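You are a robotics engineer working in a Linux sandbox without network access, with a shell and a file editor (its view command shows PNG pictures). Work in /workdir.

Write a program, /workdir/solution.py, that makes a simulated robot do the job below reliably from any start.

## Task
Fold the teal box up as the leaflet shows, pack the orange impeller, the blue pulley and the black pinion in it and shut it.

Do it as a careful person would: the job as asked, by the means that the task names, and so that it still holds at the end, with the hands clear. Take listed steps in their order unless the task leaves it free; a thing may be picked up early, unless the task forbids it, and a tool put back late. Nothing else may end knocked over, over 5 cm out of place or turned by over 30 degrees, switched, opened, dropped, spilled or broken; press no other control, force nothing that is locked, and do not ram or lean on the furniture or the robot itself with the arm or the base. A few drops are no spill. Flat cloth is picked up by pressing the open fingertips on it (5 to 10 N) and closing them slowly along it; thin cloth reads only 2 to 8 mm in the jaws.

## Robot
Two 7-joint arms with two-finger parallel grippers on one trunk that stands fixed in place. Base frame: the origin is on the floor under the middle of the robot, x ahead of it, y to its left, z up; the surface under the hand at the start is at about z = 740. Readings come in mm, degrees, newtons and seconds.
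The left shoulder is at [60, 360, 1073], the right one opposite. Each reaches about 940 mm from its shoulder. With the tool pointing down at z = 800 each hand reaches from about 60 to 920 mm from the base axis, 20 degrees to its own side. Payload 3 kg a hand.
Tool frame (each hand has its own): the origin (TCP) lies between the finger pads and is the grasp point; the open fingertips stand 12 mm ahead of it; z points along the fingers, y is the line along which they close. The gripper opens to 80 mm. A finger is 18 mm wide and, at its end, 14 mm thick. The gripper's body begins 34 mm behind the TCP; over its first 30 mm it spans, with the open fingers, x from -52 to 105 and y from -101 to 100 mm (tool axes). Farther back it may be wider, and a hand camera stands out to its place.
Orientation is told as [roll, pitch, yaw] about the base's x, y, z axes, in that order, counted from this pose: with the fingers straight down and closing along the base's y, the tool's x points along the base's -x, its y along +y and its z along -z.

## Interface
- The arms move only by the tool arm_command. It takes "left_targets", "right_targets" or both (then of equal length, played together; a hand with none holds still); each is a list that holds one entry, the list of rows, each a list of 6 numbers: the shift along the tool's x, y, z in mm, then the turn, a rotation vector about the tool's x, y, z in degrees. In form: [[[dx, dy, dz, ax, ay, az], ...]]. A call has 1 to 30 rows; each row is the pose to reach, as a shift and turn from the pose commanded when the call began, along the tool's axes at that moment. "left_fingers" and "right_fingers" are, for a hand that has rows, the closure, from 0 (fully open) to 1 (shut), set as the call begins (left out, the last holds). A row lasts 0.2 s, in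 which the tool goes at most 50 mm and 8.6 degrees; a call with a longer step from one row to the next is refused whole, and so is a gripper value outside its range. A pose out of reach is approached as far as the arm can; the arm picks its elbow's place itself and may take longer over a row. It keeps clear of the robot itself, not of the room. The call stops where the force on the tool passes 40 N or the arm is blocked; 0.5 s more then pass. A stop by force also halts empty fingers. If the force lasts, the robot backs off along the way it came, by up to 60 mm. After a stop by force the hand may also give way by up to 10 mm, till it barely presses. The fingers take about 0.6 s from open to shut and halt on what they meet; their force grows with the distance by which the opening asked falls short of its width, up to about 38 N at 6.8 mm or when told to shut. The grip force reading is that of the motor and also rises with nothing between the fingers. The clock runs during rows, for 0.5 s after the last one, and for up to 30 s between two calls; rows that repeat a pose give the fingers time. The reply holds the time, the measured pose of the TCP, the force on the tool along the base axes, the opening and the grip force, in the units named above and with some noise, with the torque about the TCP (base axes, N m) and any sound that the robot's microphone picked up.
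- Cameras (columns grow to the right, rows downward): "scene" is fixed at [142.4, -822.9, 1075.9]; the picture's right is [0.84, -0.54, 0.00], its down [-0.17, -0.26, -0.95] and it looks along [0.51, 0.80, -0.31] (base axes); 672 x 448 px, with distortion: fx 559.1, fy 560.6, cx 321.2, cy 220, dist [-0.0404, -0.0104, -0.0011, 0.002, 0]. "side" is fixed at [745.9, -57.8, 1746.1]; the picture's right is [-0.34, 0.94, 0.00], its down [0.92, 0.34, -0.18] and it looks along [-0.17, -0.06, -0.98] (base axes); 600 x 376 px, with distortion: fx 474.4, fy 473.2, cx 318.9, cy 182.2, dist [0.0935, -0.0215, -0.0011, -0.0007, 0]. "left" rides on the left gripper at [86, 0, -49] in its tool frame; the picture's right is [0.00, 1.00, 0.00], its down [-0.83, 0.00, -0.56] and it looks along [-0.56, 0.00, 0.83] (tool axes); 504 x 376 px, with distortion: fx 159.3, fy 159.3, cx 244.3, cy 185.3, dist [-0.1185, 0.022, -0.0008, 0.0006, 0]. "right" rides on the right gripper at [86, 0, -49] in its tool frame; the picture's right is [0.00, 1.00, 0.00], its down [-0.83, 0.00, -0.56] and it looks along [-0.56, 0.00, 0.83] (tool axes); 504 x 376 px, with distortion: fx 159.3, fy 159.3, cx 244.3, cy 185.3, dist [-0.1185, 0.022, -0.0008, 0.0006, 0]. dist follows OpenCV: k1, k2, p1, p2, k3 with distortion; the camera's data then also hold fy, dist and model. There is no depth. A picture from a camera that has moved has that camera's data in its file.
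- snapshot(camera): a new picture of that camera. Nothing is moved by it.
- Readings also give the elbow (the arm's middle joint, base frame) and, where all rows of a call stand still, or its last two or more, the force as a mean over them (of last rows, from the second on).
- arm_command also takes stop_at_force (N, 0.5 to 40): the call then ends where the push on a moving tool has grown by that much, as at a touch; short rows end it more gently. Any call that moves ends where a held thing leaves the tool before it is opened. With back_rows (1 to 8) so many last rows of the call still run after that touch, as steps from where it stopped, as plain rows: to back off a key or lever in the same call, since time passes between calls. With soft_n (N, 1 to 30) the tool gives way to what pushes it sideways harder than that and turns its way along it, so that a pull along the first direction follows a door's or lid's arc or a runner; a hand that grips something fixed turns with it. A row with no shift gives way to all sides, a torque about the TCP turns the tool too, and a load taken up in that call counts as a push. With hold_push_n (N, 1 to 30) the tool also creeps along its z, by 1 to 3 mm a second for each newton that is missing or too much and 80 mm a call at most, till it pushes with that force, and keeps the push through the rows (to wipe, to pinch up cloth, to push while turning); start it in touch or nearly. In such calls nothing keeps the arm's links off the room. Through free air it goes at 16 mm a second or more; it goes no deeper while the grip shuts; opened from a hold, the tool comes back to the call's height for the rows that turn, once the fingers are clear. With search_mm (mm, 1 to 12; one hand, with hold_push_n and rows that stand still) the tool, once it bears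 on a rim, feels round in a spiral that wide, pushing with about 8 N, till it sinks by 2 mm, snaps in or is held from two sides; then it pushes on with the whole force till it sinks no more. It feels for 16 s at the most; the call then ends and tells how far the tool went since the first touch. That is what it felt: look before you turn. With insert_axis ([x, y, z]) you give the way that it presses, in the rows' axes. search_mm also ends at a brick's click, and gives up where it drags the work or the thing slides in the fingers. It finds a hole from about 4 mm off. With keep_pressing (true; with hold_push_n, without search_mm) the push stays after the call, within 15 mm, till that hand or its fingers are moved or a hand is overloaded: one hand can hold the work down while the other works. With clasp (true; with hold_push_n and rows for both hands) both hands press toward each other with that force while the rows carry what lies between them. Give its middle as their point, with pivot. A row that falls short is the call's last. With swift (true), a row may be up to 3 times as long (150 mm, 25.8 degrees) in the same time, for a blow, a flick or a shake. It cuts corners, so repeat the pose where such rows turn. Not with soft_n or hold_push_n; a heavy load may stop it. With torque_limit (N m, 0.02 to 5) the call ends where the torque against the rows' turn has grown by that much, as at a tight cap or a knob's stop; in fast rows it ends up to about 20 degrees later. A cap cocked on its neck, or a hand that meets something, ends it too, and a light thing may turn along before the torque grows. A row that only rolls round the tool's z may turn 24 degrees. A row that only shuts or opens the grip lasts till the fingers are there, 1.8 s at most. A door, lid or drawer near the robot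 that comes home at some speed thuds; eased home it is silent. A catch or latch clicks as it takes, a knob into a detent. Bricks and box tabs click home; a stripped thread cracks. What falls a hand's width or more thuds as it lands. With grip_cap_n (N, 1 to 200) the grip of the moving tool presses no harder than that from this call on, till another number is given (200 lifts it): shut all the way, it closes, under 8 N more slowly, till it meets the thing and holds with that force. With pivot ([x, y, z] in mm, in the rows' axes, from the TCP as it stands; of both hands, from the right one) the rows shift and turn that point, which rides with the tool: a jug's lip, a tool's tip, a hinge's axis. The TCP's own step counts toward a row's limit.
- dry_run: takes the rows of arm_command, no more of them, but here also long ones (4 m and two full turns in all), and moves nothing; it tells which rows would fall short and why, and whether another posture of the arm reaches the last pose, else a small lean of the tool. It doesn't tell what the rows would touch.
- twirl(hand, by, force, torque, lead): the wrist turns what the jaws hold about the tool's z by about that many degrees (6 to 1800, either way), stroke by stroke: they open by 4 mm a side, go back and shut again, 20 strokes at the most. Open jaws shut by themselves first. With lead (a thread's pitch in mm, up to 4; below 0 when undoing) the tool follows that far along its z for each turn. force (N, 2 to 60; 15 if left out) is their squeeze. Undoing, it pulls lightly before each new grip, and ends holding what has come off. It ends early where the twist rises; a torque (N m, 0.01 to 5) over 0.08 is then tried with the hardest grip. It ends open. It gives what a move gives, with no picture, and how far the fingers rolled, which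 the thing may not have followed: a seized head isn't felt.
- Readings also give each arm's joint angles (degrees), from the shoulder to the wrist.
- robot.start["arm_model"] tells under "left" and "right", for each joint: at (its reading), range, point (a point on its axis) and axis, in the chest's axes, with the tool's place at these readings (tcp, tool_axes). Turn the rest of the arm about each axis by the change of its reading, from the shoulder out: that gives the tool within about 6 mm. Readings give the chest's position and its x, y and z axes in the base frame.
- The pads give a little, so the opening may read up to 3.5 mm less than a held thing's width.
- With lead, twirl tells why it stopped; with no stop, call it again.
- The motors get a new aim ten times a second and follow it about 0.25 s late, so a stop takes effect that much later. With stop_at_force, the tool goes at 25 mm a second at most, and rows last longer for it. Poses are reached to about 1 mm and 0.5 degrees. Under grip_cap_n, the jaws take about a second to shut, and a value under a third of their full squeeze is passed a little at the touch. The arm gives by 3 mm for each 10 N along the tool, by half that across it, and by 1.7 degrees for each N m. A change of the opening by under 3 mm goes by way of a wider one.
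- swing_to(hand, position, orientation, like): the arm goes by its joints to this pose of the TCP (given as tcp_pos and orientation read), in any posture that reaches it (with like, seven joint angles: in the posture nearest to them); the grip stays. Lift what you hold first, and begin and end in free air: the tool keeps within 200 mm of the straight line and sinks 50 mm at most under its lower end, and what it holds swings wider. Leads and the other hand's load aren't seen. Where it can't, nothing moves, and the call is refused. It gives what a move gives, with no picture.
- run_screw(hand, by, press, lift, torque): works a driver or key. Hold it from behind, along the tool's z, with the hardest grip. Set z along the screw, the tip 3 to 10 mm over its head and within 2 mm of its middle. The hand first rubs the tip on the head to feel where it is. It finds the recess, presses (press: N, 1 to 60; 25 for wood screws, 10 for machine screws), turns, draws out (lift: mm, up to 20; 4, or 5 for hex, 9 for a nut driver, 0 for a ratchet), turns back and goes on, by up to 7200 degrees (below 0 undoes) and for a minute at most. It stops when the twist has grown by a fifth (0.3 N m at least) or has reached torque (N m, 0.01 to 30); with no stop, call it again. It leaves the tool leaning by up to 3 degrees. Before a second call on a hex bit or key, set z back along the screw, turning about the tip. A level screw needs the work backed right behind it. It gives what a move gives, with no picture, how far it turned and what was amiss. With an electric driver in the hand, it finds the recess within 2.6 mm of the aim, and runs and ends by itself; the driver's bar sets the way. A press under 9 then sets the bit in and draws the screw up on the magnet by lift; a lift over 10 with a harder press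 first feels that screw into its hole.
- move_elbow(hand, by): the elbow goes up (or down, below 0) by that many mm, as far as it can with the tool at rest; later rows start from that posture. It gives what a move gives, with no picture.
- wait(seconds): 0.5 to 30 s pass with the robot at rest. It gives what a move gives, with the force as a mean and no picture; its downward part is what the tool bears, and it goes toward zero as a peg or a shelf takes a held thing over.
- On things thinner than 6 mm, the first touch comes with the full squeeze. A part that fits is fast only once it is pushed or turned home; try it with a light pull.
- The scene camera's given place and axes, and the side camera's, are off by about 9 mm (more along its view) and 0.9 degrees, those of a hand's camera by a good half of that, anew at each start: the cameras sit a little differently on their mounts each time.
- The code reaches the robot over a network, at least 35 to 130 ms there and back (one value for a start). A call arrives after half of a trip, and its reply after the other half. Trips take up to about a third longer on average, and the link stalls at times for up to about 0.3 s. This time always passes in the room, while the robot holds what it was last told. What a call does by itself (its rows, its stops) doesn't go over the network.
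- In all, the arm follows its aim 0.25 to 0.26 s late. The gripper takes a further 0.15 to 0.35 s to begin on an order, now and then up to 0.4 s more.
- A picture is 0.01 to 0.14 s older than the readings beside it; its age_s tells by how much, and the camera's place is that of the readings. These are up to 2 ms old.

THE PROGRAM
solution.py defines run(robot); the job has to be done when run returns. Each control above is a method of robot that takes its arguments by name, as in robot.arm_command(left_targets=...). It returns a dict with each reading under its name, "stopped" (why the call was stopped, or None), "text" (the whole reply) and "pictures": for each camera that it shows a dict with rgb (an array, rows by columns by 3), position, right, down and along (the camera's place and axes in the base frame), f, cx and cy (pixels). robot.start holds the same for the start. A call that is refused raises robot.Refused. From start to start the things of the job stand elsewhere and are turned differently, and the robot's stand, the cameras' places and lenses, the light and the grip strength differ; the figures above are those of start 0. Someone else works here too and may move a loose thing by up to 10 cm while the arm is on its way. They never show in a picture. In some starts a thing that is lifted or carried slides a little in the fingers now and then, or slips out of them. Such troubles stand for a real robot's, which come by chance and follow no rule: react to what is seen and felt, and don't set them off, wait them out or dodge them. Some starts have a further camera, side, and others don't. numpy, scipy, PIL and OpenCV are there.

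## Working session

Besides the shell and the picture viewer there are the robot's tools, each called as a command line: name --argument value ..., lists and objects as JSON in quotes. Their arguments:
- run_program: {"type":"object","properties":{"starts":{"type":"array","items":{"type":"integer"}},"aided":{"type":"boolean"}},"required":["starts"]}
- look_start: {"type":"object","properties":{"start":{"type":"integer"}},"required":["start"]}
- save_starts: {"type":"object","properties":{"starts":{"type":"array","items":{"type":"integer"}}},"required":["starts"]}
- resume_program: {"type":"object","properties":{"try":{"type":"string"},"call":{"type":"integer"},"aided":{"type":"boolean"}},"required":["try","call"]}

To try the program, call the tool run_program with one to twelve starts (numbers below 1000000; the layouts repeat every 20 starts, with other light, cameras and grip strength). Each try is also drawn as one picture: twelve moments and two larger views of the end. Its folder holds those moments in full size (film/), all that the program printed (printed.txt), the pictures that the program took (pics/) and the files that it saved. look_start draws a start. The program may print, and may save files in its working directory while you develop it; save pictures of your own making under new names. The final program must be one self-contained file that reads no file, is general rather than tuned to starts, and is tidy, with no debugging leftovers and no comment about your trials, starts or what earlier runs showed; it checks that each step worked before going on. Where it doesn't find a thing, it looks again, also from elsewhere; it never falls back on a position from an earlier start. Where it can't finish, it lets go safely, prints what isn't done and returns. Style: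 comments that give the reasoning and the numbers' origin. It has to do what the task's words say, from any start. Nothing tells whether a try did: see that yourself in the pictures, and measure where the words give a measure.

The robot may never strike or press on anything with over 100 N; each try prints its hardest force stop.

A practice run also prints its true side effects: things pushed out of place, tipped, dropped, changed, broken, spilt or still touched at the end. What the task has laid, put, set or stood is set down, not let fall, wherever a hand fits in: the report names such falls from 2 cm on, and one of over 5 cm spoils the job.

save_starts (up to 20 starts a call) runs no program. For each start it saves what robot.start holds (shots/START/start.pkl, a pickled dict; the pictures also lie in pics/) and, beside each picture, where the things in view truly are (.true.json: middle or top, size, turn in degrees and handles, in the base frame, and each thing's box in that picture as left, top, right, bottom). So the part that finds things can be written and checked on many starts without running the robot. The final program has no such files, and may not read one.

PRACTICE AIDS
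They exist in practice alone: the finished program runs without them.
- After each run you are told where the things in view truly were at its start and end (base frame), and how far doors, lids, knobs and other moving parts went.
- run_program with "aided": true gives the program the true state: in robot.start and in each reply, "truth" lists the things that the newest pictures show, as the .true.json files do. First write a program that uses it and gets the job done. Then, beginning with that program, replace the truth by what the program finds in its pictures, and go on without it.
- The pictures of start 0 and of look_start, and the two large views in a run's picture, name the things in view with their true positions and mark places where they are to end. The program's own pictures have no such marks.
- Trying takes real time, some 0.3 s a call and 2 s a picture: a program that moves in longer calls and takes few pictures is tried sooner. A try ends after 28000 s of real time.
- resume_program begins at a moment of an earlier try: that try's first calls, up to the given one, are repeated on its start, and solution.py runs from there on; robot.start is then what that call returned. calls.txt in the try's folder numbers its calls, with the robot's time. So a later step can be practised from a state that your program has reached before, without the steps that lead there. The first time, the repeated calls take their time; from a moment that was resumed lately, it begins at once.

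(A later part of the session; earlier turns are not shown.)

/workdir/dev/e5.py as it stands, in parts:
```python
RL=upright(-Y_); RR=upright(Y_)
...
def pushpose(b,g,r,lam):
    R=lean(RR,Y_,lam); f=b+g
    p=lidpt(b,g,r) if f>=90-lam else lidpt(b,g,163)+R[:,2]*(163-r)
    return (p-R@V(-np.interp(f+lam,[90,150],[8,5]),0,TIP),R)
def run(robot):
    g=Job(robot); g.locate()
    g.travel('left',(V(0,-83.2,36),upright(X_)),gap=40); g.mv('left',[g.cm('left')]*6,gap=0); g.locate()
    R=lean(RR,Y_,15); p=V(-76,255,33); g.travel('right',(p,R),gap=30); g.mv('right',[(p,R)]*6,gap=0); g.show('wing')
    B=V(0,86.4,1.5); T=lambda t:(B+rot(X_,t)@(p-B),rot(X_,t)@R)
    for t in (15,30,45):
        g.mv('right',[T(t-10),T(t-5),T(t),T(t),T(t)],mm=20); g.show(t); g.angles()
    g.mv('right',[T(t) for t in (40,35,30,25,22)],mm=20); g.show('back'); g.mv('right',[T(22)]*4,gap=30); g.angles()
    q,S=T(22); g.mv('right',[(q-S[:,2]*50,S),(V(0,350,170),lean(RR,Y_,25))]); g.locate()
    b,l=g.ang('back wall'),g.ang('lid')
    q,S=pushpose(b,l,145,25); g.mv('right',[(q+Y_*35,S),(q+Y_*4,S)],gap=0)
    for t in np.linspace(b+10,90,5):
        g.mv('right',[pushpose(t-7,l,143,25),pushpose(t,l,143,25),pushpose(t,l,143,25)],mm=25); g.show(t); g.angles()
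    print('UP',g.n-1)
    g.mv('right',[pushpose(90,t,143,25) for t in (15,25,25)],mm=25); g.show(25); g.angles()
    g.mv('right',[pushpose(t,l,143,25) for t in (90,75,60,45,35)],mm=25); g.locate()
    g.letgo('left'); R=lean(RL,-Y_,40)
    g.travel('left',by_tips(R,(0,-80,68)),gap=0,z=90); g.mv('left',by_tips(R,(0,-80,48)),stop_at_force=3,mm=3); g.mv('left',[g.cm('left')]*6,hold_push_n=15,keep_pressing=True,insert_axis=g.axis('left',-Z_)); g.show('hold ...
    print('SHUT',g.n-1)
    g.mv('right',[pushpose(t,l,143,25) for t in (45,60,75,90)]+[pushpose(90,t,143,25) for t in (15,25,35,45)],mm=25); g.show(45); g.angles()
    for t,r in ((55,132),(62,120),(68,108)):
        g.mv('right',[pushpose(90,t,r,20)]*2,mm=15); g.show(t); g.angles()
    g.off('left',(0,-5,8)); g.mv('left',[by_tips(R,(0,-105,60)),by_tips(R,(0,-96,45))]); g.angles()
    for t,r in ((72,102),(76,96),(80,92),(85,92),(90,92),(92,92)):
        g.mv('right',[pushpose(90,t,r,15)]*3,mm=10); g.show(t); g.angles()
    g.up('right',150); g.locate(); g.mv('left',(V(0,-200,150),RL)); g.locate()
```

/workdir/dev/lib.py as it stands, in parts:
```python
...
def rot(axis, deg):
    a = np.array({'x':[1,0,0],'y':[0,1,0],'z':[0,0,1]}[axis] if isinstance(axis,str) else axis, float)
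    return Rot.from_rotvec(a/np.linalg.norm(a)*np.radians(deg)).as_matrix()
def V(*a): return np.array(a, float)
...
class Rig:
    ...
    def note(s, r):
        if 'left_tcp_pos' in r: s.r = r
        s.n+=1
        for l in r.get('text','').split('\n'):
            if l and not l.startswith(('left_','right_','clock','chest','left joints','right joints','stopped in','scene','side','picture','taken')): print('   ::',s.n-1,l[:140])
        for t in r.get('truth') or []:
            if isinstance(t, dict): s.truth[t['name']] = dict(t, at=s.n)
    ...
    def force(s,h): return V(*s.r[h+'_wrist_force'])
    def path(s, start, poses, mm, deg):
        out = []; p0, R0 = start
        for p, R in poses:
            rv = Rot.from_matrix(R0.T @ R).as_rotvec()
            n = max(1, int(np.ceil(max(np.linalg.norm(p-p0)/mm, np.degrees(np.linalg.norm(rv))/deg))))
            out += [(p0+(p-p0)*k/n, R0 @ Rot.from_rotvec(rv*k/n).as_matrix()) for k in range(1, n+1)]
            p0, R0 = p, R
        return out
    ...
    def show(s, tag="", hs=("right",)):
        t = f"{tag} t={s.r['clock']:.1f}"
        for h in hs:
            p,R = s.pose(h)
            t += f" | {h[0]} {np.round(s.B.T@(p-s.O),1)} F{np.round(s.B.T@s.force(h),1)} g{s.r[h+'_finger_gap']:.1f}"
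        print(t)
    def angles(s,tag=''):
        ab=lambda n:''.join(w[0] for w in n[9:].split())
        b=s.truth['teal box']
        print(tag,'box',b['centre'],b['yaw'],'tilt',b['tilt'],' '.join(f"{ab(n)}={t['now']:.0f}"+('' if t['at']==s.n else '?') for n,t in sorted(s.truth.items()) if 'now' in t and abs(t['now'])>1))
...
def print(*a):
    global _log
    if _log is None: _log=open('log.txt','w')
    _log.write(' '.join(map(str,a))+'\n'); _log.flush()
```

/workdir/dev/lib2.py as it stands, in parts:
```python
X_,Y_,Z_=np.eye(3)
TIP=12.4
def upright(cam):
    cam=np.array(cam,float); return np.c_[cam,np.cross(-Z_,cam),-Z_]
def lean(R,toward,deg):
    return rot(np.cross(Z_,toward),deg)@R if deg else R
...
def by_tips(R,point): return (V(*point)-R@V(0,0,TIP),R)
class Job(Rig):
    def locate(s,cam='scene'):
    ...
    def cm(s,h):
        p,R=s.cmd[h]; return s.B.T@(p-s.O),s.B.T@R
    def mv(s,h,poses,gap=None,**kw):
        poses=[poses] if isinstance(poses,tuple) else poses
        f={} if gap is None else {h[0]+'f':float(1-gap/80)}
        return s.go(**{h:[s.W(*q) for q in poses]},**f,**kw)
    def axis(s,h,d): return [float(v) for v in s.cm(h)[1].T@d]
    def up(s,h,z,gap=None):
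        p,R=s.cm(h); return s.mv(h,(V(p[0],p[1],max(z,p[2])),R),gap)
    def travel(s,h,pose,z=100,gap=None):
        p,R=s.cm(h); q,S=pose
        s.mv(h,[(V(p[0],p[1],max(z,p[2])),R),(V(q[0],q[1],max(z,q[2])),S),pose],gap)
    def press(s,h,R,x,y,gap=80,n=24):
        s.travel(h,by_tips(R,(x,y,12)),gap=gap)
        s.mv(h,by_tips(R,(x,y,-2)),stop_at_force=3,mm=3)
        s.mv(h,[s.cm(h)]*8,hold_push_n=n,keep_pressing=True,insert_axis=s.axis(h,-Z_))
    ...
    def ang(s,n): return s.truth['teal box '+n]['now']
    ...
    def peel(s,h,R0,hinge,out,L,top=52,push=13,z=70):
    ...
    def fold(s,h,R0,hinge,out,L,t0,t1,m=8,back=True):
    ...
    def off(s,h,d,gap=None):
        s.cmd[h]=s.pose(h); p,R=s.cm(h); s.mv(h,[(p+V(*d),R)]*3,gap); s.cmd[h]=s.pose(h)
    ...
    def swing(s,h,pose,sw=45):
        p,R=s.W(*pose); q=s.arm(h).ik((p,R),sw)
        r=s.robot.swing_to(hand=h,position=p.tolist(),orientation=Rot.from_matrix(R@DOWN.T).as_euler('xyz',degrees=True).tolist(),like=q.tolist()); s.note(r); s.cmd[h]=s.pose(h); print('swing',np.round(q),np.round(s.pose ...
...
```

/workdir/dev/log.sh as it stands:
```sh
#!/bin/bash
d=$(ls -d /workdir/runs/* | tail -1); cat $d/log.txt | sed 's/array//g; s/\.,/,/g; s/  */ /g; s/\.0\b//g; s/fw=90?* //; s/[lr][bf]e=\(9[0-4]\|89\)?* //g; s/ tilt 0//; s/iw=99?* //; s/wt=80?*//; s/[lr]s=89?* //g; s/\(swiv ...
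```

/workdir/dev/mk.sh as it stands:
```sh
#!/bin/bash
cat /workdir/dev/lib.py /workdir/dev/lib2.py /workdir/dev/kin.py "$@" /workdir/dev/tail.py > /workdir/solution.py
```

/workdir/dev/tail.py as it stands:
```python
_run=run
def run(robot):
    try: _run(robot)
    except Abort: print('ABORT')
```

```bash
cd /workdir; python3 -c "
import json
t=json.load(open('shots/2/pics/000_scene.true.json')) if __import__('os').path.exists('shots/2/pics/000_scene.true.json') else None
print(json.dumps(t)[:5000])
"; ls shots/2 shots/2/pics; cat dev/tr.py dev/mont.py dev/rect1.py
```

```text
{"time_s": 0.0, "things": [{"name": "teal box", "centre": [580.0, -120.0, 742.0], "size": [163.0, 173.0, 3.0], "yaw": 170.0, "tilt": 0, "foot_top_z": [740.0, 743.0], "box": [289, 255, 422, 301]}, {"name": "orange impeller", "centre": [476.0, 163.0, 752.0], "size": [52.0, 52.0, 24.0], "yaw": 87.0, "tilt": 0, "foot_top_z": [740.0, 764.0], "box": [222, 227, 249, 243]}, {"name": "teal box inside", "top": [580.0, -122.0, 743.0], "size": [136.0, 136.0], "yaw": 170.0}, {"name": "blue pulley", "centre": [633.0, 243.0, 753.0], "size": [46.0, 46.0, 27.0], "yaw": -96.0, "tilt": 0, "foot_top_z": [740.0, 767.0], "box": [284, 209, 307, 224]}, {"name": "black pinion", "centre": [599.0, 138.0, 753.0], "size": [52.0, 52.0, 26.0], "yaw": -170.0, "tilt": 0, "foot_top_z": [740.0, 766.0], "box": [287, 222, 313, 239]}, {"name": "teal box back wall", "centre": [561.0, -231.0, 742.0], "moves": "turns", "axis": [-0.99, 0.17, 0.0], "pivot": [565.0, -206.0, 742.0], "now": -0.1, "shut_open": [90.0, 0.0], "box": [314, 289, 438, 315]}, {"name": "teal box left back ear", "centre": [667.0, -249.0, 742.0], "handles": [[653.0, -268.0, 742.0]], "moves": "turns", "axis": [-0.99, 0.17, 0.0], "pivot": [672.0, -221.0, 742.0], "now":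 -0.0, "shut_open": [90.0, 0.0], "box": [423, 285, 464, 303]}, {"name": "teal box left side", "centre": [686.0, -138.0, 742.0], "moves": "turns", "axis": [-0.17, -0.99, 0.0], "pivot": [660.0, -134.0, 742.0], "now": -0.0, "shut_open": [90.0, 0.0], "box": [382, 254, 453, 290]}, {"name": "box leaflet", "centre": [835.0, -209.0, 873.0], "size": [420.0, 193.0, 265.0], "yaw": -92.0, "tilt": 0, "foot_top_z": [740.0, 1005.0], "box": [399, 97, 677, 331]}, {"name": "teal box right back ear", "centre": [456.0, -212.0, 742.0], "handles": [[456.0, -235.0, 742.0]], "moves": "turns", "axis": [-0.99, 0.17, 0.0], "pivot": [460.0, -184.0, 742.0], "now": -0.0, "shut_open": [90.0, 0.0], "box": [279, 299, 322, 320]}, {"name": "teal box lid", "centre": [543.0, -336.0, 741.0], "moves": "turns", "axis": [-0.99, 0.17, 0.0], "pivot": [557.0, -256.0, 741.0], "now": 0.1, "shut_open": [90.0, 0.0], "box": [326, 301, 498, 373]}, {"name": "teal box left lid wing", "centre": [638.0, -356.0, 741.0], "handles": [[651.0, -370.0, 741.0]], "moves": "turns", "axis": [-0.17, -0.99, 0.0], "pivot": [619.0, -350.0, 741.0], "now": 0.0, "shut_open": [90.0, 0.0], "box": [437, 303, 519, 352]}, {"name": "teal box right side", "centre": [474.0, -102.0, 742.0], "moves": "turns", "axis": [0.17, 0.99, 0.0], "pivot": [500.0, -107.0, 742.0], "now": -0.0, "shut_open": [90.0, 0.0], "box": [259, 264, 314, 304]}, {"name": "teal box right lid wing", "centre": [447.0, -323.0, 741.0], "handles": [[430.0, -332.0, 741.0]], "moves": "turns", "axis": [0.17, 0.99, 0.0], "pivot": [467.0, -324.0, 741.0], "now": 0.0, "shut_open": [90.0, 0.0], "box": [305, 315, 365, 370]}, {"name": "teal box front wall", "centre": [599.0, -10.0, 742.0], "moves": "turns", "axis": [0.99, -0.17, 0.0], "pivot": [595.0, -35.0, 742.0], "now": 0.0, "shut_open": [90.0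, 0.0], "box": [283, 247, 381, 264]}, {"name": "teal box left front ear", "centre": [705.0, -28.0, 742.0], "handles": [[698.0, -3.0, 741.0]], "moves": "turns", "axis": [0.99, -0.17, 0.0], "pivot": [700.0, -57.0, 742.0], "now": 0.0, "shut_open": [90.0, 0.0], "box": [372, 245, 408, 255]}]}
shots/2:
pics
start.pkl

shots/2/pics:
000_left.json
000_left.png
000_left.true.json
000_right.json
000_right.png
000_right.true.json
000_scene.json
000_scene.png
000_scene.true.json
000_side.json
000_side.png
000_side.true.json
import json,glob,pickle,numpy as np
def truth(i):
    T={}
    for f in sorted(glob.glob(f'/workdir/shots/{i}/pics/*.true.json')):
        for t in json.load(open(f))['things']:
            T.setdefault(t['name'],t)
    return T
def start(i): return pickle.load(open(f'/workdir/shots/{i}/start.pkl','rb'))
if __name__=='__main__':
    for i in range(20):
        T=truth(i); s=start(i)
        b=T['teal box']
        print(i,b['centre'],b['size'],b['yaw'],b['foot_top_z'],[ (T[n]['centre'],T[n]['size']) for n in('orange impeller','blue pulley','black pinion')])
        print('   ',s['left_tcp_pos'],s['left_orientation'],s['right_tcp_pos'],s['right_orientation'],s['chest position'],s['chest axes'][0],list(s['pictures']))
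    names=set()
    for i in range(20): names|=set(truth(i))
    print(names)
    for n in sorted(names):
        L=[]
        for i in range(20):
            T=truth(i)
            if n not in T or 'pivot' not in T[n]: continue
            b=T['teal box']; a=np.radians(b['yaw']); R=np.array([[np.cos(a),np.sin(a),0],[-np.sin(a),np.cos(a),0],[0,0,1]])
            c=np.array(b['centre']); t=T[n]
            h=t.get('handles',[t['centre']])[0]
            L.append(np.r_[R@(t['centre']-c),R@(t['pivot']-c),R@t['axis'],R@(h-c),t['shut_open']])
        if L: print(n,len(L),np.round(np.mean(L,0),1),'sd',np.round(np.std(L,0).max(),1))
import sys,cv2,numpy as np
# usage: mont.py cols scale file[:x0,y0,x1,y1] ...
cols=int(sys.argv[1]); sc=float(sys.argv[2]); ims=[]
for a in sys.argv[3:]:
    f,_,c=a.partition(':'); im=cv2.imread(f)
    if c: x0,y0,x1,y1=map(int,c.split(',')); im=im[y0:y1,x0:x1]
    im=cv2.resize(im,None,fx=sc,fy=sc,interpolation=cv2.INTER_CUBIC if sc>1 else cv2.INTER_AREA)
    cv2.putText(im,f.split('/')[-1][:-4],(3,14),0,.5,(0,255,255),1); ims.append(im)
H=max(i.shape[0] for i in ims);W=max(i.shape[1] for i in ims)
ims=[cv2.copyMakeBorder(i,0,H-i.shape[0],0,W-i.shape[1],0) for i in ims]
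while len(ims)%cols: ims.append(0*ims[0])
cv2.imwrite('/workdir/dev/v/a.png',np.vstack([np.hstack(ims[i:i+cols]) for i in range(0,len(ims),cols)]))
import sys; sys.path.insert(0,'/workdir/dev')
from tr import *
import cv2
def proj(p,P):
    d=P-p['position']; z=d@p['along']; x=d@p['right']/z; y=d@p['down']/z
    k1,k2,p1,p2,k3=p['dist']; r2=x*x+y*y; s=1+k1*r2+k2*r2*r2+k3*r2**3
    xd=x*s+2*p1*x*y+p2*(r2+2*x*x); yd=y*s+p1*(r2+2*y*y)+2*p2*x*y
    uv=np.stack([p['f']*xd+p['cx'],p['fy']*yd+p['cy']],-1); uv[(z<=0)|(r2>4.5)]=-1
    return uv
if __name__=='__main__':
  out=[]
  for i in range(20):
    s=start(i)
    Y,X=np.meshgrid(np.arange(400,-850,-3.),np.arange(1100,100,-3.))
    P=np.stack([X,Y,0*X+740],-1)
    p=s['pictures']['scene'];uv=proj(p,P).astype(np.float32)
    im=cv2.remap(p['rgb'][...,::-1].copy(),uv[...,0],uv[...,1],cv2.INTER_LINEAR)
    p=s['pictures']['side'];uv=proj(p,P).astype(np.float32)
    im2=cv2.remap(p['rgb'][...,::-1].copy(),uv[...,0],uv[...,1],cv2.INTER_LINEAR)
    m=im.sum(2)==0; im[m]=im2[m]
    for x in range(200,1100,100): cv2.line(im,(0,(1100-x)//3),(12,(1100-x)//3),(0,255,255)); cv2.putText(im,str(x),(14,(1100-x)//3+4),0,.3,(0,255,255))
    for x in range(200,1100,100):
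        for y in range(-800,400,100): cv2.circle(im,((400-y)//3,(1100-x)//3),1,(0,0,255) if y else (255,255,255),-1)
    cv2.putText(im,str(i),(380,20),0,.6,(255,255,255),2)
    out.append(im)
  cv2.imwrite('dev/v/a.png',np.vstack([np.hstack(out[i*5:i*5+5]) for i in range(4)]))
```

View /workdir/runs/046_start2/film.png

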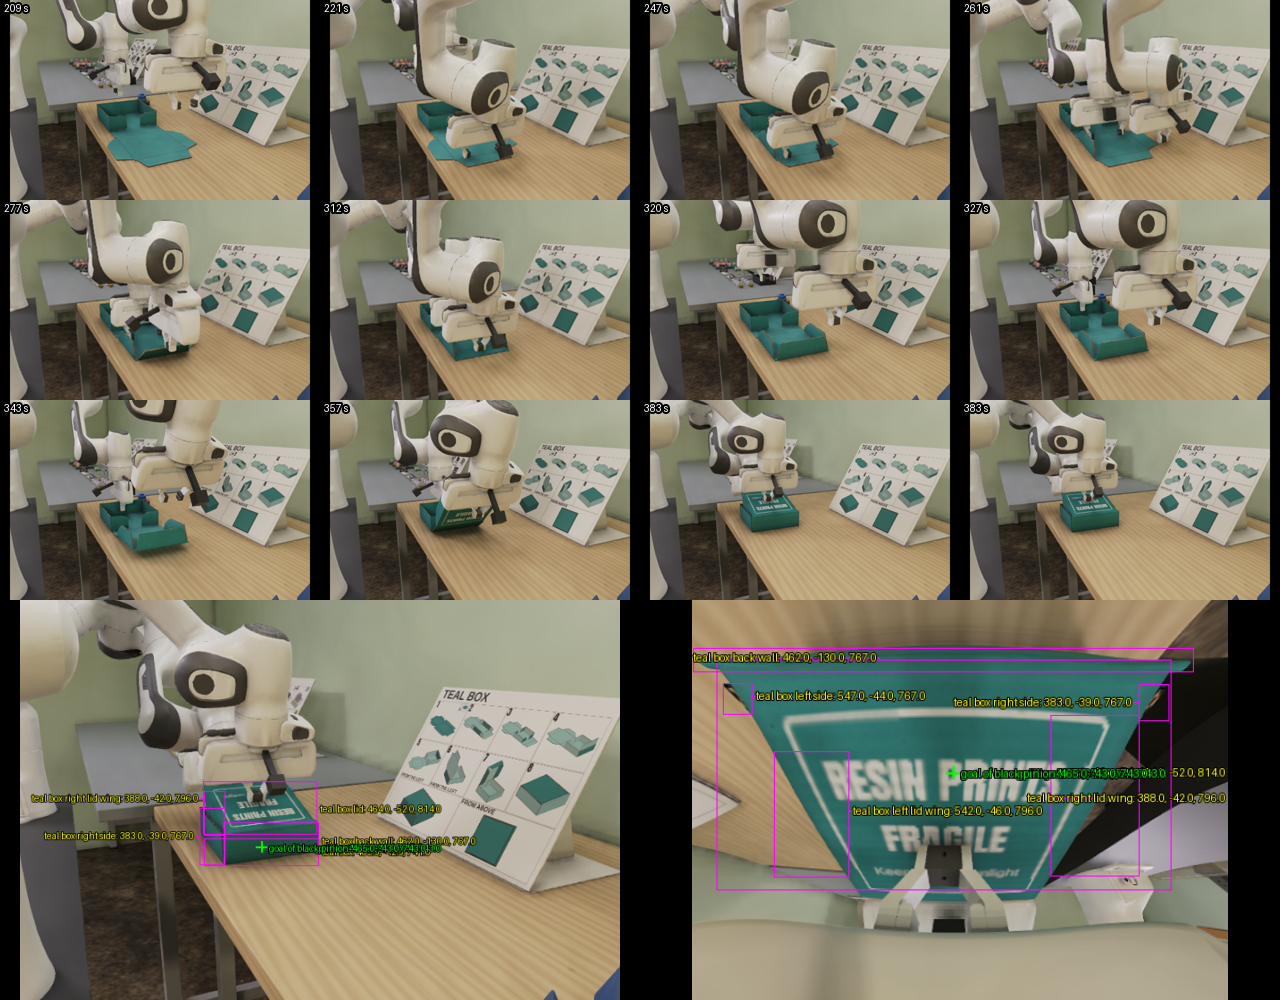

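```bash
cd /workdir; python3 - <<'E'
s=open('dev/e5.py').read()
s=s[:s.index('def run')]+'''def run(robot):
    g=Job(robot); g.locate(); R=lean(RL,-Y_,45)
    g.mv('right',[pushpose(t,7,143,25) for t in (45,60,75,90)]+[pushpose(90,t,143,25) for t in (15,25,35,45)],mm=25); g.show(45); g.angles()
    for t,r in ((55,132),(62,120)):
        g.mv('right',[pushpose(90,t,r,20)]*2,mm=15); g.show(t); g.angles()
    g.off('left',(0,-5,8)); g.mv('left',[by_tips(R,(0,-100,66))]); g.angles()
    for t,r in ((68,105),(72,92)):
        g.mv('right',[pushpose(90,t,r,15)]*3,mm=10); g.show(t); g.angles()
    for y in (-84,-81,-78):
        g.mv('left',[by_tips(R,(0,y,66))]*3,mm=5); g.show(y,['left']); g.angles()
    for t,r in ((76,92),(80,92)):
        g.mv('right',[pushpose(90,t,r,15)]*3,mm=10); g.show(t,['left','right']); g.angles()
    g.mv('left',[by_tips(R,(0,-130,70))]); g.angles(); print('TUCKED',g.n-1)
    for t,r in ((85,92),(89,92),(92,92)):
        g.mv('right',[pushpose(90,t,r,15)]*3,mm=10,stop_at_force=12); g.show(t); g.angles()
    for t,r in ((87,92),(80,92),(70,92)):
        g.mv('right',[pushpose(90,t,r,15)]*3,mm=10); g.show(t); g.angles()
    g.up('right',150); g.locate(); g.mv('left',(V(0,-200,150),RL)); g.locate()
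'''
open('dev/e6.py','w').write(s)
E
bash dev/mk.sh dev/e6.py
```

```text
(no output)
```

resume_program --try "046_start2" --call 209 --aided true

```text
start 2: the program ran to its end; ended at 398 s after 24 calls; force stops 0; side effects: flat box lid is still touched; picture: runs/047_start2/film.png
truly, at the start (base frame, mm): teal box middle [580.0, -120.0, 742.0], turned 170.0 degrees; orange impeller middle [476.0, 163.0, 752.0], turned 87.0 degrees; teal box inside top [580.0, -122.0, 743.0], turned 170.0 degrees; blue pulley middle [633.0, 243.0, 753.0], turned -96.0 degrees; black pinion middle [599.0, 138.0, 753.0], turned -170.0 degrees; teal box back wall middle [561.0, -231.0, 742.0], turned to -0.1 degrees (shut 90.0, open 0.0); teal box left back ear middle [667.0, -249.0, 742.0], turned to -0.0 degrees (shut 90.0, open 0.0); teal box left side middle [686.0, -138.0, 742.0], turned to -0.0 degrees (shut 90.0, open 0.0); box leaflet middle [835.0, -209.0, 873.0], turned -92.0 degrees; teal box right back ear middle [456.0, -212.0, 742.0], turned to -0.0 degrees (shut 90.0, open 0.0); teal box lid middle [543.0, -336.0, 741.0], turned to 0.1 degrees (shut 90.0, open 0.0); teal box left lid wing middle [638.0, -356.0, 741.0], turned to 0.0 degrees (shut 90.0, open 0.0); teal box right side middle [474.0, -102.0, 742.0], turned to -0.0 degrees (shut 90.0, open 0.0); teal box right lid wing middle [447.0, -323.0, 741.0], turned to 0.0 degrees (shut 90.0, open 0.0); teal box front wall middle [599.0, -10.0, 742.0], turned to 0.0 degrees (shut 90.0, open 0.0); teal box left front ear middle [705.0, -28.0, 742.0], turned to 0.0 degrees (shut 90.0, open 0.0)
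truly, at the end (base frame, mm): teal box middle [464.0, -36.0, 741.0], turned 178.0 degrees; orange impeller middle [476.0, 163.0, 752.0], turned 87.0 degrees; teal box inside top [464.0, -38.0, 743.0], turned 178.0 degrees; blue pulley middle [633.0, 243.0, 753.0], turned -96.0 degrees; black pinion middle [599.0, 138.0, 753.0], turned -170.0 degrees; teal box lid middle [463.0, -72.0, 847.0], turned to 58.3 degrees (shut 90.0, open 0.0); teal box lid flap middle [465.0, 2.0, 885.0], turned to 92.9 degrees (shut 90.0, open 0.0); teal box right lid wing middle [387.0, -53.0, 834.0], turned to 92.3 degrees (shut 90.0, open 0.0); teal box left lid wing middle [540.0, -59.0, 834.0], turned to 89.7 degrees (shut 90.0, open 0.0); teal box wall top middle [467.0, 47.0, 793.0], turned to 79.9 degrees (shut 90.0, open 0.0); teal box back wall middle [461.0, -128.0, 767.0], turned to 79.5 degrees (shut 90.0, open 0.0); teal box left side middle [545.0, -39.0, 767.0], turned to 89.6 degrees (shut 90.0, open 0.0); teal box right side middle [382.0, -33.0, 767.0], turned to 89.6 degrees (shut 90.0, open 0.0); teal box left back ear middle [514.0, -122.0, 767.0], turned to 89.2 degrees (shut 90.0, open 0.0); teal box right back ear middle [408.0, -118.0, 767.0], turned to 88.9 degrees (shut 90.0, open 0.0); teal box inner wall middle [467.0, 43.0, 768.0], turned to 99.2 degrees (shut 90.0, open 0.0)
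truly, parts that move: teal box back wall turns from 90 (shut) to 0 (open) degrees: -0.1 at the start, -0.1 to 90.6 on the way, 79.5 at the end; teal box left back ear turns from 90 (shut) to 0 (open) degrees: -0 at the start, -0 to 93.6 on the way, 89.2 at the end; teal box left side turns from 90 (shut) to 0 (open) degrees: -0 at the start, -0 to 89.6 on the way, 89.6 at the end; teal box right back ear turns from 90 (shut) to 0 (open) degrees: -0 at the start, -0 to 92.7 on the way, 88.9 at the end; teal box lid turns from 90 (shut) to 0 (open) degrees: 0.1 at the start, -2 to 92.1 on the way, 58.3 at the end; teal box left lid wing turns from 90 (shut) to 0 (open) degrees: 0 at the start, 0 to 93.2 on the way, 89.7 at the end; teal box right side turns from 90 (shut) to 0 (open) degrees: -0 at the start, -0 to 89.6 on the way, 89.6 at the end; teal box right lid wing turns from 90 (shut) to 0 (open) degrees: 0 at the start, 0 to 92.5 on the way, 92.3 at the end
```

```bash
cd /workdir; bash dev/log.sh
```

```text
[2 yaw 178.3] box [464, -41, 741] 178 llw=90 l=7 lf=93 rlw=92 
45 t=372.4 | r [ 0.2 -4.2 164.1] F[-0.2 0.9 -1.1] g0
 box [464, -41, 742] 178 bw=91 llw=90 l=45 lf=93 rlw=92 
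55 t=373.6 | r [ 0.4 -11.7 139. ] F[-1.3 0.7 1.1] g0
 box [464, -41, 742] 178 bw=91 llw=90 l=55 lf=93 rlw=92 
62 t=374.8 | r [ 0.6 -9.5 119.6] F[1.6 0. 0.7] g0
 box [464, -41, 741] 178 bw=91 llw=90 l=62 lf=93 rlw=92 
 box [464, -39, 741] 178 bw=91 llw=90 l=61 lf=93 rlw=92 
68 t=378.3 | r [ -0.6 -2.2 103.9] F[ 0.5 0. -0.2] g0
 box [464, -41, 741] 178 bw=91 llw=90 l=68 lf=93 rlw=92 
72 t=379.7 | r [-0.1 7.6 93.4] F[0.6 0.3 1. ] g0
 box [464, -43, 741] 178 bw=90 llw=90 l=72 lf=93 rlw=92 
-84 t=381.5 | l [ -0.8 -92.2 75.4] F[-0.2 1.1 0.3] g0
 box [464, -43, 741] 178 bw=91 llw=90 l=72 lf=93 rlw=92 
-81 t=382.7 | l [ -0.4 -89.5 75.3] F[-0.3 -0.4 0.4] g0
 box [464, -43, 741] 178 bw=90 llw=90 l=72 lf=95 rlw=92 
-78 t=383.9 | l [ -0.5 -86.9 75.2] F[ 0.2 -0.3 -0.2] g0
 box [464, -43, 741] 178 bw=91 llw=90 l=72 lf=100 rlw=92 
76 t=385.1 | l [ -0.5 -86.9 75.2] F[ 0.7 0. -1.2] g0 | r [-0.5 6.3 87.1] F[-0.2 0.2 2.4] g0
 box [464, -43, 741] 178 bw=90 llw=90 l=76 lf=101 rlw=92 
80 t=386.3 | l [ -0.5 -87.2 75.3] F[-0.6 -2.3 0.2] g0 | r [-0.2 5.2 81.3] F[0. 1.7 1.1] g0
 box [464, -43, 741] 178 bw=90 llw=90 l=81 lf=103 rlw=92 
 box [464, -43, 741] 178 bw=90 llw=90 l=81 lf=95 rlw=92 
TUCKED 14
85 t=388.9 | r [-0.1 2.9 73. ] F[ 0.8 -0.8 1.5] g0
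 box [464, -43, 741] 178 bw=90 llw=90 l=86 lf=93 rlw=92 
89 t=390.1 | r [-0.4 2.8 66.8] F[ 0.9 -1.3 1.2] g0
 box [464, -43, 741] 178 bw=90 llw=90 l=91 lf=93 rlw=92 
92 t=391.2 | r [-0.3 2.5 65. ] F[-0.9 -0.1 1.3] g0
 box [464, -43, 741] 178 bw=90 llw=90 ls=90 l=92 lf=93 rlw=92 rs=90 
87 t=392.4 | r [-0.3 2.7 69. ] F[-0.5 -0.6 -0.2] g0
 box [464, -43, 741] 178 bw=90 llw=90 ls=90 l=89 lf=93 rlw=92 rs=90 
80 t=393.8 | r [-0.1 4.1 80.5] F[0.2 0.5 0.8] g0
 box [464, -42, 741] 178 bw=87 llw=90 ls=90 l=84 lf=93 rlw=92 rs=90 
70 t=395.2 | r [ 0.2 8.2 95.7] F[ 0.6 0. -0.8] g0
 box [463, -41, 741] 178 bw=86 llw=90 ls=90 l=76 lf=93 rlw=92 rs=90 
[23 yaw 178] box [463, -38, 741] 178 bw=80 llw=90 ls=90 l=58 lf=93 rlw=92 rs=90 
[25 yaw 178] box [464, -36, 741] 178 bw=80 llw=90 ls=90 l=58 lf=93 rlw=92 rs=90 
```

```bash
cd /workdir
python3 - <<'E'
s=open('dev/e5.py').read()
s=s[:s.index('def run')]+'''def mean(g,h):
    r=g.robot.wait(seconds=3); g.note(r); return np.round(g.B.T@g.force(h),2)
def run(robot):
    g=Job(robot); g.locate(); R=lean(RL,-Y_,45)
    print('tare',mean(g,'left'))
    g.mv('right',[pushpose(90,88,92,15)]*3,mm=10); print(mean(g,'right')); g.angles()
    g.mv('left',[(V(0,-220,110),lean(RL,-Y_,30))]); S=lean(RL,-Y_,30); g.travel('left',by_tips(S,(0,-68,66)),z=90)
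    g.mv('left',by_tips(S,(0,-68,38)),mm=3,stop_at_force=10); g.show('pressed',['left']); g.locate()
    g.mv('right',[pushpose(90,60,92,15)]); g.mv('right',(V(0,250,180),RR)); print('tare',mean(g,'right'),mean(g,'left')); g.locate()
    for z in (50,56,62):
        g.mv('left',[by_tips(S,(0,-68,z))]*3,mm=3); print(z,mean(g,'left')); g.locate()
    g.mv('right',[(V(0,40,130),lean(RR,Y_,15)),pushpose(90,80,45,15)]); print(mean(g,'right'))
    g.mv('right',[pushpose(90,90,45,15)]*4,mm=2); g.mv('left',(V(0,-220,110),S)); print(mean(g,'right')); g.locate()
    for t in (85,80,70,60,50):
        g.mv('right',[pushpose(90,t,45,15)]*3,mm=4); print(t,mean(g,'right')); g.angles()
    g.mv('right',(V(0,300,180),RR)); print(mean(g,'right')); g.locate(); g.robot.wait(seconds=20); g.locate()
'''
open('dev/e7.py','w').write(s)
E
bash dev/mk.sh dev/e7.py
```

```text
(no output)
```

resume_program --try "047_start2" --call 223 --aided true

```text
start 2: the program ran to its end; ended at 493 s after 43 calls; force stops 0; side effects: none; picture: runs/048_start2/film.png
truly, at the start (base frame, mm): teal box middle [580.0, -120.0, 742.0], turned 170.0 degrees; orange impeller middle [476.0, 163.0, 752.0], turned 87.0 degrees; teal box inside top [580.0, -122.0, 743.0], turned 170.0 degrees; blue pulley middle [633.0, 243.0, 753.0], turned -96.0 degrees; black pinion middle [599.0, 138.0, 753.0], turned -170.0 degrees; teal box back wall middle [561.0, -231.0, 742.0], turned to -0.1 degrees (shut 90.0, open 0.0); teal box left back ear middle [667.0, -249.0, 742.0], turned to -0.0 degrees (shut 90.0, open 0.0); teal box left side middle [686.0, -138.0, 742.0], turned to -0.0 degrees (shut 90.0, open 0.0); box leaflet middle [835.0, -209.0, 873.0], turned -92.0 degrees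; teal box right back ear middle [456.0, -212.0, 742.0], turned to -0.0 degrees (shut 90.0, open 0.0); teal box lid middle [543.0, -336.0, 741.0], turned to 0.1 degrees (shut 90.0, open 0.0); teal box left lid wing middle [638.0, -356.0, 741.0], turned to 0.0 degrees (shut 90.0, open 0.0); teal box right side middle [474.0, -102.0, 742.0], turned to -0.0 degrees (shut 90.0, open 0.0); teal box right lid wing middle [447.0, -323.0, 741.0], turned to 0.0 degrees (shut 90.0, open 0.0); teal box front wall middle [599.0, -10.0, 742.0], turned to 0.0 degrees (shut 90.0, open 0.0); teal box left front ear middle [705.0, -28.0, 742.0], turned to 0.0 degrees (shut 90.0, open 0.0)
truly, at the end (base frame, mm): teal box middle [464.0, -49.0, 741.0], turned 178.0 degrees; teal box inside top [464.0, -51.0, 743.0], turned 178.0 degrees; blue pulley middle [633.0, 243.0, 753.0], turned -96.0 degrees; black pinion middle [599.0, 138.0, 753.0], turned -170.0 degrees; teal box wall top middle [466.0, 34.0, 793.0], turned to 80.7 degrees (shut 90.0, open 0.0); teal box front wall middle [466.0, 38.0, 767.0], turned to 89.5 degrees (shut 90.0, open 0.0); teal box inner wall middle [466.0, 30.0, 768.0], turned to 98.4 degrees (shut 90.0, open 0.0); teal box lid middle [461.0, -144.0, 859.0], turned to 56.7 degrees (shut 90.0, open 0.0); teal box right lid wing middle [386.0, -122.0, 856.0], turned to 91.9 degrees (shut 90.0, open 0.0); teal box left lid wing middle [539.0, -126.0, 856.0], turned to 89.6 degrees (shut 90.0, open 0.0); teal box lid flap middle [463.0, -100.0, 929.0], turned to 92.8 degrees (shut 90.0, open 0.0); teal box back wall middle [461.0, -152.0, 761.0], turned to 50.6 degrees (shut 90.0, open 0.0); teal box right side middle [382.0, -47.0, 767.0], turned to 89.6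 degrees (shut 90.0, open 0.0); teal box left side middle [546.0, -51.0, 767.0], turned to 89.6 degrees (shut 90.0, open 0.0); teal box right back ear middle [409.0, -132.0, 767.0], turned to 88.8 degrees (shut 90.0, open 0.0); teal box left back ear middle [515.0, -134.0, 767.0], turned to 89.0 degrees (shut 90.0, open 0.0)
truly, parts that move: teal box back wall turns from 90 (shut) to 0 (open) degrees: -0.1 at the start, -0.1 to 90.6 on the way, 50.6 at the end; teal box left back ear turns from 90 (shut) to 0 (open) degrees: -0 at the start, -0 to 93.6 on the way, 89 at the end; teal box left side turns from 90 (shut) to 0 (open) degrees: -0 at the start, -0 to 89.7 on the way, 89.6 at the end; teal box right back ear turns from 90 (shut) to 0 (open) degrees: -0 at the start, -0 to 92.9 on the way, 88.8 at the end; teal box lid turns from 90 (shut) to 0 (open) degrees: 0.1 at the start, 0.1 to 94.6 on the way, 56.7 at the end; teal box left lid wing turns from 90 (shut) to 0 (open) degrees: 0 at the start, 0 to 89.7 on the way, 89.6 at the end; teal box right side turns from 90 (shut) to 0 (open) degrees: -0 at the start, -0 to 89.7 on the way, 89.6 at the end; teal box right lid wing turns from 90 (shut) to 0 (open) degrees: 0 at the start, 0 to 92.5 on the way, 91.9 at the end
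```

```bash
cd /workdir; bash dev/log.sh
```

```text
[2 yaw 178.1] box [464, -43, 741] 178 bw=90 llw=90 l=81 lf=95 rlw=92 
tare [-0.59 -0.32 -0.2 ]
[-1.32 0.66 1. ]
 box [465, -44, 741] 178 bw=89 llw=90 l=91 lf=93 rlw=92 
pressed t=402.2 | l [ -0.7 -73.6 63.9] F[-0.5 -0.6 1.1] g0
[9 yaw 178] box [464, -45, 741] 178 bw=88 iw=98 llw=90 ls=90 l=94 lf=93 rlw=92 rs=90 wt=81
tare [ 0.69 0.42 -0.7 ] [-0.2 0.09 0.9 ]
[14 yaw 178.1] box [463, -45, 741] 178 bw=88 iw=98 llw=90 ls=90 l=94 lf=93 rlw=92 rs=90 wt=81
50 [-1.16 1.66 3.5 ]
[17 yaw 178.1] box [463, -45, 741] 178 bw=88 iw=98 llw=90 ls=90 l=94 lf=93 rlw=92 rs=90 wt=81
56 [-0.8 0.07 0.9 ]
[20 yaw 178.1] box [463, -45, 741] 178 bw=88 iw=98 llw=90 ls=90 l=92 lf=93 rlw=92 rs=90 wt=81
62 [ 0.41 -0.39 0.6 ]
[23 yaw 178.1] box [463, -45, 741] 178 bw=87 iw=98 llw=90 ls=90 l=91 lf=93 rlw=92 rs=90 wt=81
[ 0.1 -0.1 0.2]
[ 0.61 -0.28 6.6 ]
[29 yaw 178.3] box [463, -48, 741] 178 bw=88 iw=98 llw=90 ls=90 l=95 lf=93 rlw=92 rs=90 wt=81
85 [ 0.61 -0.38 1.7 ]
 box [464, -50, 741] 178 bw=87 iw=98 llw=90 ls=90 l=91 lf=93 rlw=92 rs=90 wt=81
80 [-0.11 0.5 1.3 ]
 box [464, -50, 741] 178 bw=87 iw=98 llw=90 ls=90 l=86 lf=93 rlw=92 rs=90 wt=81
70 [1.09 0.43 0.8 ]
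 box [464, -50, 741] 178 bw=86 iw=98 llw=90 ls=90 l=77 lf=93 rlw=92 rs=90 wt=81
60 [-0.71 0.38 0.5 ]
 box [464, -50, 741] 178 bw=85 iw=98 llw=90 ls=90 l=70 lf=93 rlw=92 rs=90 wt=81
50 [ 0.77 1.02 -0.1 ]
 box [464, -49, 741] 178 bw=83 iw=98 llw=90 ls=90 l=64 lf=93 rlw=92 rs=90 wt=81
[ 0.69 0.42 -0.2 ]
[42 yaw 178.6] box [464, -49, 741] 178 bw=51 iw=98 llw=90 ls=90 l=57 lf=93 rlw=92 rs=90 wt=81
[43 yaw 178.6] box [464, -49, 741] 178 bw=51 iw=98 llw=90 ls=90 l=57 lf=93 rlw=92 rs=90 wt=81
```

```bash
cd /workdir
cat > dev/e8.py <<'E'
RL=upright(-Y_); RR=upright(Y_)
def vpose(b,g,r,lam,rho=25,out=0,G=76):
    b_,f=np.radians([b,b+g]); al=np.radians(b+g-90+lam); ro=np.radians(rho)
    t=V(0,np.cos(f),np.sin(f)); n=V(0,np.sin(f),-np.cos(f)); e=-X_
    c=np.cos(ro)*e-np.sin(ro)*n; m=np.sin(ro)*e+np.cos(ro)*n
    d=-np.cos(al)*t-np.sin(al)*m; x=-np.sin(al)*t+np.cos(al)*m; R=np.c_[x,np.cross(d,x),d]
    H=V(0,86.4+51.2*np.cos(b_),1.5+51.2*np.sin(b_))+1.5*n+e*(78.6+out-G*np.cos(ro))
    p=H+r*t if al>=0 else H+163*t+(163-r)*d
    return (p+c*G/2+x*np.interp(np.degrees(al),[0,60],[8,5])-d*TIP,R)
def holdtop(g,R,gap=80,n=22):
    g.travel('left',by_tips(R,(0,-79,72)),gap=gap,z=90); g.mv('left',by_tips(R,(0,-79,48)),stop_at_force=3,mm=3); g.mv('left',[g.cm('left')]*6,hold_push_n=n,keep_pressing=True,insert_axis=g.axis('left',-Z_)); g.show('hold',['left']); g.locate()
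def wings(g,wing=92,flap=152):
    g.mv('left',(V(0,-100,160),upright(X_))); g.swing('right',(V(-40,330,160),RR),25); g.swing('left',(V(0,0,160),RL))
    g.press('right',lean(RR,Y_,15),0,298); g.locate()
    g.peel('left',RL,V(77.1,203,1.5),X_,44); g.locate()
    g.fold('left',RL,V(77.1,203,1.5),X_,44,g.ang('right lid wing'),178,m=9); g.locate()
    g.up('left',80); g.mv('left',(V(0,100,100),RL)); g.off('right',(0,0,70)); g.mv('right',(V(-60,360,100),RR))
    print('FAR',g.n-1)
    g.press('left',lean(RL,-Y_,10),0,175); g.locate()
    g.peel('right',RR,V(-77.1,268,1.5),-X_,44); g.locate()
    g.peel('right',upright(X_),V(0,300.5,1.5),Y_,42); g.locate()
    print('FOLD',g.n-1)
    g.travel('right',(V(-160,264,30),lean(RR,Y_,10)),z=75)
    g.fold('right',lean(RR,Y_,10),V(-77.1,264,1.5),-X_,44,g.ang('left lid wing'),wing,m=9); g.locate()
    g.travel('right',(V(0,385,30),lean(RR,Y_,10)),z=75)
    g.fold('right',lean(RR,Y_,10),V(0,300.5,1.5),Y_,42,g.ang('lid flap'),flap,m=9); g.locate()
    g.up('right',100); g.mv('right',(V(-40,380,120),RR)); g.off('left',(0,0,80)); g.mv('left',(V(0,-100,160),RL)); g.locate()
def raise_(g):
    holdtop(g,lean(RL,-Y_,45))
    R=lean(lean(RR,Y_,20),-X_,3); p=V(75.5,250,33); g.travel('right',(p,R),gap=30); g.mv('right',[(p,R)]*6,gap=0); g.show('wing')
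    B=V(0,86.4,1.5); T=lambda t:(B+rot(X_,t)@(p-B),rot(X_,t)@R)
    g.mv('right',[T(t) for t in range(5,76,5)],mm=25); g.show(75); g.angles()
    g.mv('right',[T(t) for t in range(70,24,-5)],mm=25); g.show('back'); g.mv('right',[T(25)]*4,gap=30); g.angles()
    q,S=T(25); g.mv('right',[(q-S[:,2]*60,S),(V(0,350,200),lean(RR,Y_,25))]); g.off('left',(0,-10,30)); g.locate()
def shut(g):
    R=lean(RL,-Y_,50); holdtop(g,R)
    b,l=g.ang('back wall'),g.ang('lid'); print(b,l)
    q,S=vpose(b,l,147,35,out=36); g.mv('right',[(q+Y_*45+Z_*60,S),(q+Y_*45,S),(q+Y_*4,S)],gap=76)
    g.mv('right',[vpose(t,l,147,35,out=36) for t in np.linspace(b,90,8)]+[vpose(90,t,r,35,out=36) for t,r in ((10,140),(18,132),(24,130),(24,130))],mm=25); g.show(24); g.locate()
    g.mv('right',[vpose(90,24,130,35,out=-2)]*4,mm=6); g.show('in'); g.locate()
    for t in (35,45,58):
        g.mv('right',[vpose(90,t,130,35-(t-24)*.5,out=-2)]*3,mm=10); g.show(t); g.angles()
    g.mv('right',[vpose(90,58,130,18,out=12),vpose(90,60,115,15,rho=0,out=20)],mm=10); g.locate(); print('WING',g.n-1)
    g.off('left',(0,-5,8)); R=lean(RL,-Y_,45); g.mv('left',[by_tips(R,(0,-110,68))],gap=0); g.angles()
    P=lambda t,r:vpose(90,t,r,15,rho=0,out=20)
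    g.mv('right',[P(66,105),P(71,95),P(71,95)],mm=10); g.show(71); g.angles()
    g.mv('left',[by_tips(R,(0,-78,68))]*3,mm=5); g.show('tuck',['left']); g.angles()
    g.mv('right',[P(76,95),P(79,95),P(79,95)],mm=10); g.show(79); g.angles()
    g.mv('left',[by_tips(R,(0,-130,72))]); g.angles(); print('TUCKED',g.n-1)
    g.mv('right',[P(85,100),P(91,105),P(91,105)],mm=5); g.show(91); g.locate()
    g.up('right',150); g.locate(); g.robot.wait(seconds=30); g.locate()
def run(robot):
    g=Job(robot); g.locate()
    wings(g); print('RAISE',g.n-1); raise_(g); print('SHUT',g.n-1); shut(g)
E
bash dev/mk.sh dev/e8.py
```

```text
(no output)
```

resume_program --try "042_start2" --call 121 --aided true

```text
start 2: the program ran to its end; ended at 345 s after 78 calls; force stops 1, the hardest at 49 N; side effects: flat box roll is still touched; flat box lid is still touched; flat box left dust is still touched; picture: runs/049_start2/film.png
truly, at the start (base frame, mm): teal box middle [580.0, -120.0, 742.0], turned 170.0 degrees; orange impeller middle [476.0, 163.0, 752.0], turned 87.0 degrees; teal box inside top [580.0, -122.0, 743.0], turned 170.0 degrees; blue pulley middle [633.0, 243.0, 753.0], turned -96.0 degrees; black pinion middle [599.0, 138.0, 753.0], turned -170.0 degrees; teal box back wall middle [561.0, -231.0, 742.0], turned to -0.1 degrees (shut 90.0, open 0.0); teal box left back ear middle [667.0, -249.0, 742.0], turned to -0.0 degrees (shut 90.0, open 0.0); teal box left side middle [686.0, -138.0, 742.0], turned to -0.0 degrees (shut 90.0, open 0.0); box leaflet middle [835.0, -209.0, 873.0], turned -92.0 degrees; teal box right back ear middle [456.0, -212.0, 742.0], turned to -0.0 degrees (shut 90.0, open 0.0); teal box lid middle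 [543.0, -336.0, 741.0], turned to 0.1 degrees (shut 90.0, open 0.0); teal box left lid wing middle [638.0, -356.0, 741.0], turned to 0.0 degrees (shut 90.0, open 0.0); teal box right side middle [474.0, -102.0, 742.0], turned to -0.0 degrees (shut 90.0, open 0.0); teal box right lid wing middle [447.0, -323.0, 741.0], turned to 0.0 degrees (shut 90.0, open 0.0); teal box front wall middle [599.0, -10.0, 742.0], turned to 0.0 degrees (shut 90.0, open 0.0); teal box left front ear middle [705.0, -28.0, 742.0], turned to 0.0 degrees (shut 90.0, open 0.0)
truly, at the end (base frame, mm): teal box middle [420.0, -57.0, 761.0], turned 155.0 degrees; orange impeller middle [477.0, 166.0, 752.0], turned 87.0 degrees; teal box inside top [420.0, -58.0, 763.0], turned 155.0 degrees; blue pulley middle [633.0, 243.0, 753.0], turned -96.0 degrees; black pinion middle [599.0, 138.0, 753.0], turned -170.0 degrees; teal box wall top middle [459.0, 27.0, 793.0], turned to 79.7 degrees (shut 90.0, open 0.0); teal box left lid wing middle [502.0, -87.0, 864.0], turned to 56.7 degrees (shut 90.0, open 0.0); teal box front wall middle [458.0, 25.0, 767.0], turned to 89.6 degrees (shut 90.0, open 0.0); teal box inner wall middle [455.0, 19.0, 770.0], turned to 99.4 degrees (shut 90.0, open 0.0); teal box right front ear middle [409.0, 44.0, 768.0], turned to 89.6 degrees (shut 90.0, open 0.0); teal box lid middle [417.0, -61.0, 875.0], turned to 42.4 degrees (shut 90.0, open 0.0); teal box lid flap middle [451.0, 14.0, 905.0], turned to 80.2 degrees (shut 90.0, open 0.0); teal box left side middle [497.0, -86.0, 787.0], turned to 88.5 degrees (shut 90.0, open 0.0); teal box left back ear middle [441.0, -141.0, 804.0], turned to 105.5 degrees (shut 90.0, open 0.0); teal box right side middle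 [348.0, -17.0, 785.0], turned to 88.7 degrees (shut 90.0, open 0.0); teal box right lid wing middle [354.0, -16.0, 860.0], turned to 92.6 degrees (shut 90.0, open 0.0)
truly, parts that move: teal box back wall turns from 90 (shut) to 0 (open) degrees: -0.1 at the start, -1 to 21.2 on the way, 21.2 at the end; teal box left back ear turns from 90 (shut) to 0 (open) degrees: -0 at the start, -0 to 106.4 on the way, 105.5 at the end; teal box left side turns from 90 (shut) to 0 (open) degrees: -0 at the start, -0 to 88.8 on the way, 88.5 at the end; teal box right back ear turns from 90 (shut) to 0 (open) degrees: -0 at the start, -0 to 92.8 on the way, 92.7 at the end; teal box lid turns from 90 (shut) to 0 (open) degrees: 0.1 at the start, -1.6 to 42.5 on the way, 42.4 at the end; teal box left lid wing turns from 90 (shut) to 0 (open) degrees: 0 at the start, 0 to 88.1 on the way, 56.7 at the end; teal box right side turns from 90 (shut) to 0 (open) degrees: -0 at the start, -0 to 88.8 on the way, 88.7 at the end; teal box right lid wing turns from 90 (shut) to 0 (open) degrees: 0 at the start, 0 to 172 on the way, 92.6 at the end
```

```bash
cd /workdir; bash dev/log.sh | sed -n '/^FOLD/,$p'
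```

```text
FOLD 38
 fold [-0.9 0.2 -0.6] [-3.8 -0.2 -0.6]
 box [464, -42, 742] 178 llw=88 lf=22 rlw=93 
[44 yaw 178.3] box [464, -42, 742] 178 llw=58 lf=22 rlw=93 
 fold [-0.2 0.1 0. ] [-1.5 1.7 1.6]
 box [464, -42, 742] 179 llw=45 lf=152 rlw=93 
[49 yaw 178.6] box [464, -42, 742] 179 llw=45 lf=80 rlw=93 
[54 yaw 178.3] box [464, -42, 742] 179 llw=45 lf=80 rlw=93 
RAISE 53
hold t=310.6 | l [ -1.3 -87.8 68.9] F[ 1.3 -1.7 21.5] g80.4
[58 yaw 178.6] box [464, -42, 742] 179 llw=45 lf=80 rlw=93? 
wing t=315.5 | r [ 75.4 248.9 33.1] F[-0.8 0.5 0.2] g2.8
75 t=319.1 | r [ 76. 100. 167.4] F[0.6 2.7 0.9] g2.8
 box [464, -42, 742] 178 tilt 1 llw=45? l=4 lf=80 rlw=93 
back t=321.7 | r [ 75.2 220.2 99.8] F[-0.3 -2.3 -0.4] g2.8
 box [464, -43, 741] 178 llw=45? lf=80 rlw=93 
[66 yaw 178.6] box [464, -40, 741] 179 llw=45? l=-1 lf=80 rlw=93? 
SHUT 65
hold t=331.4 | l [ 0.1 -87.5 69. ] F[ 1.5 -0.7 21.5] g80.3
[70 yaw 178.6] box [464, -40, 741] 179 bw=21 llw=45? l=-1? lf=80 rlw=93? 
21.2 -1.1
24 t=338.3 | r [-86.8 29.3 171.7] F[-1.4 0.8 1.9] g76.3
[73 yaw 178.6] box [464, -40, 742] 179 bw=21? iw=98 llw=45 l=24 lf=80 rlw=93 wt=81
in t=341 | r [-50.5 30.7 172.6] F[-1.8 2.1 1.4] g76.9
[75 yaw 167.3] box [444, -52, 751] 167 tilt 7 bw=21? iw=98 llw=64 l=26 lf=80 rlw=93 wt=81
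35 t=342.7 | r [-51.1 10.3 159. ] F[-3.5 1.7 2.9] g77.6
 box [419, -60, 757] 154 tilt 10 bw=21? fw=89 iw=98 llw=65 l=36 lf=80 rlw=93 wt=81
45 t=344.3 | r [-54.3 -5.3 150.8] F[-6.9 11. 22. ] g78.7
 box [419, -59, 761] 154 tilt 13 bw=21? iw=98 lbe=102 llw=63 ls=88 l=42 lf=80 rlw=93 wt=81
 :: 77 stops so far: 1, the hardest at 49 N
 STOP stopped in row 2 (right hand): the force on the tool passed its limit at 49 N (the readings are from after the stop); the commande call 77
ABORT
```

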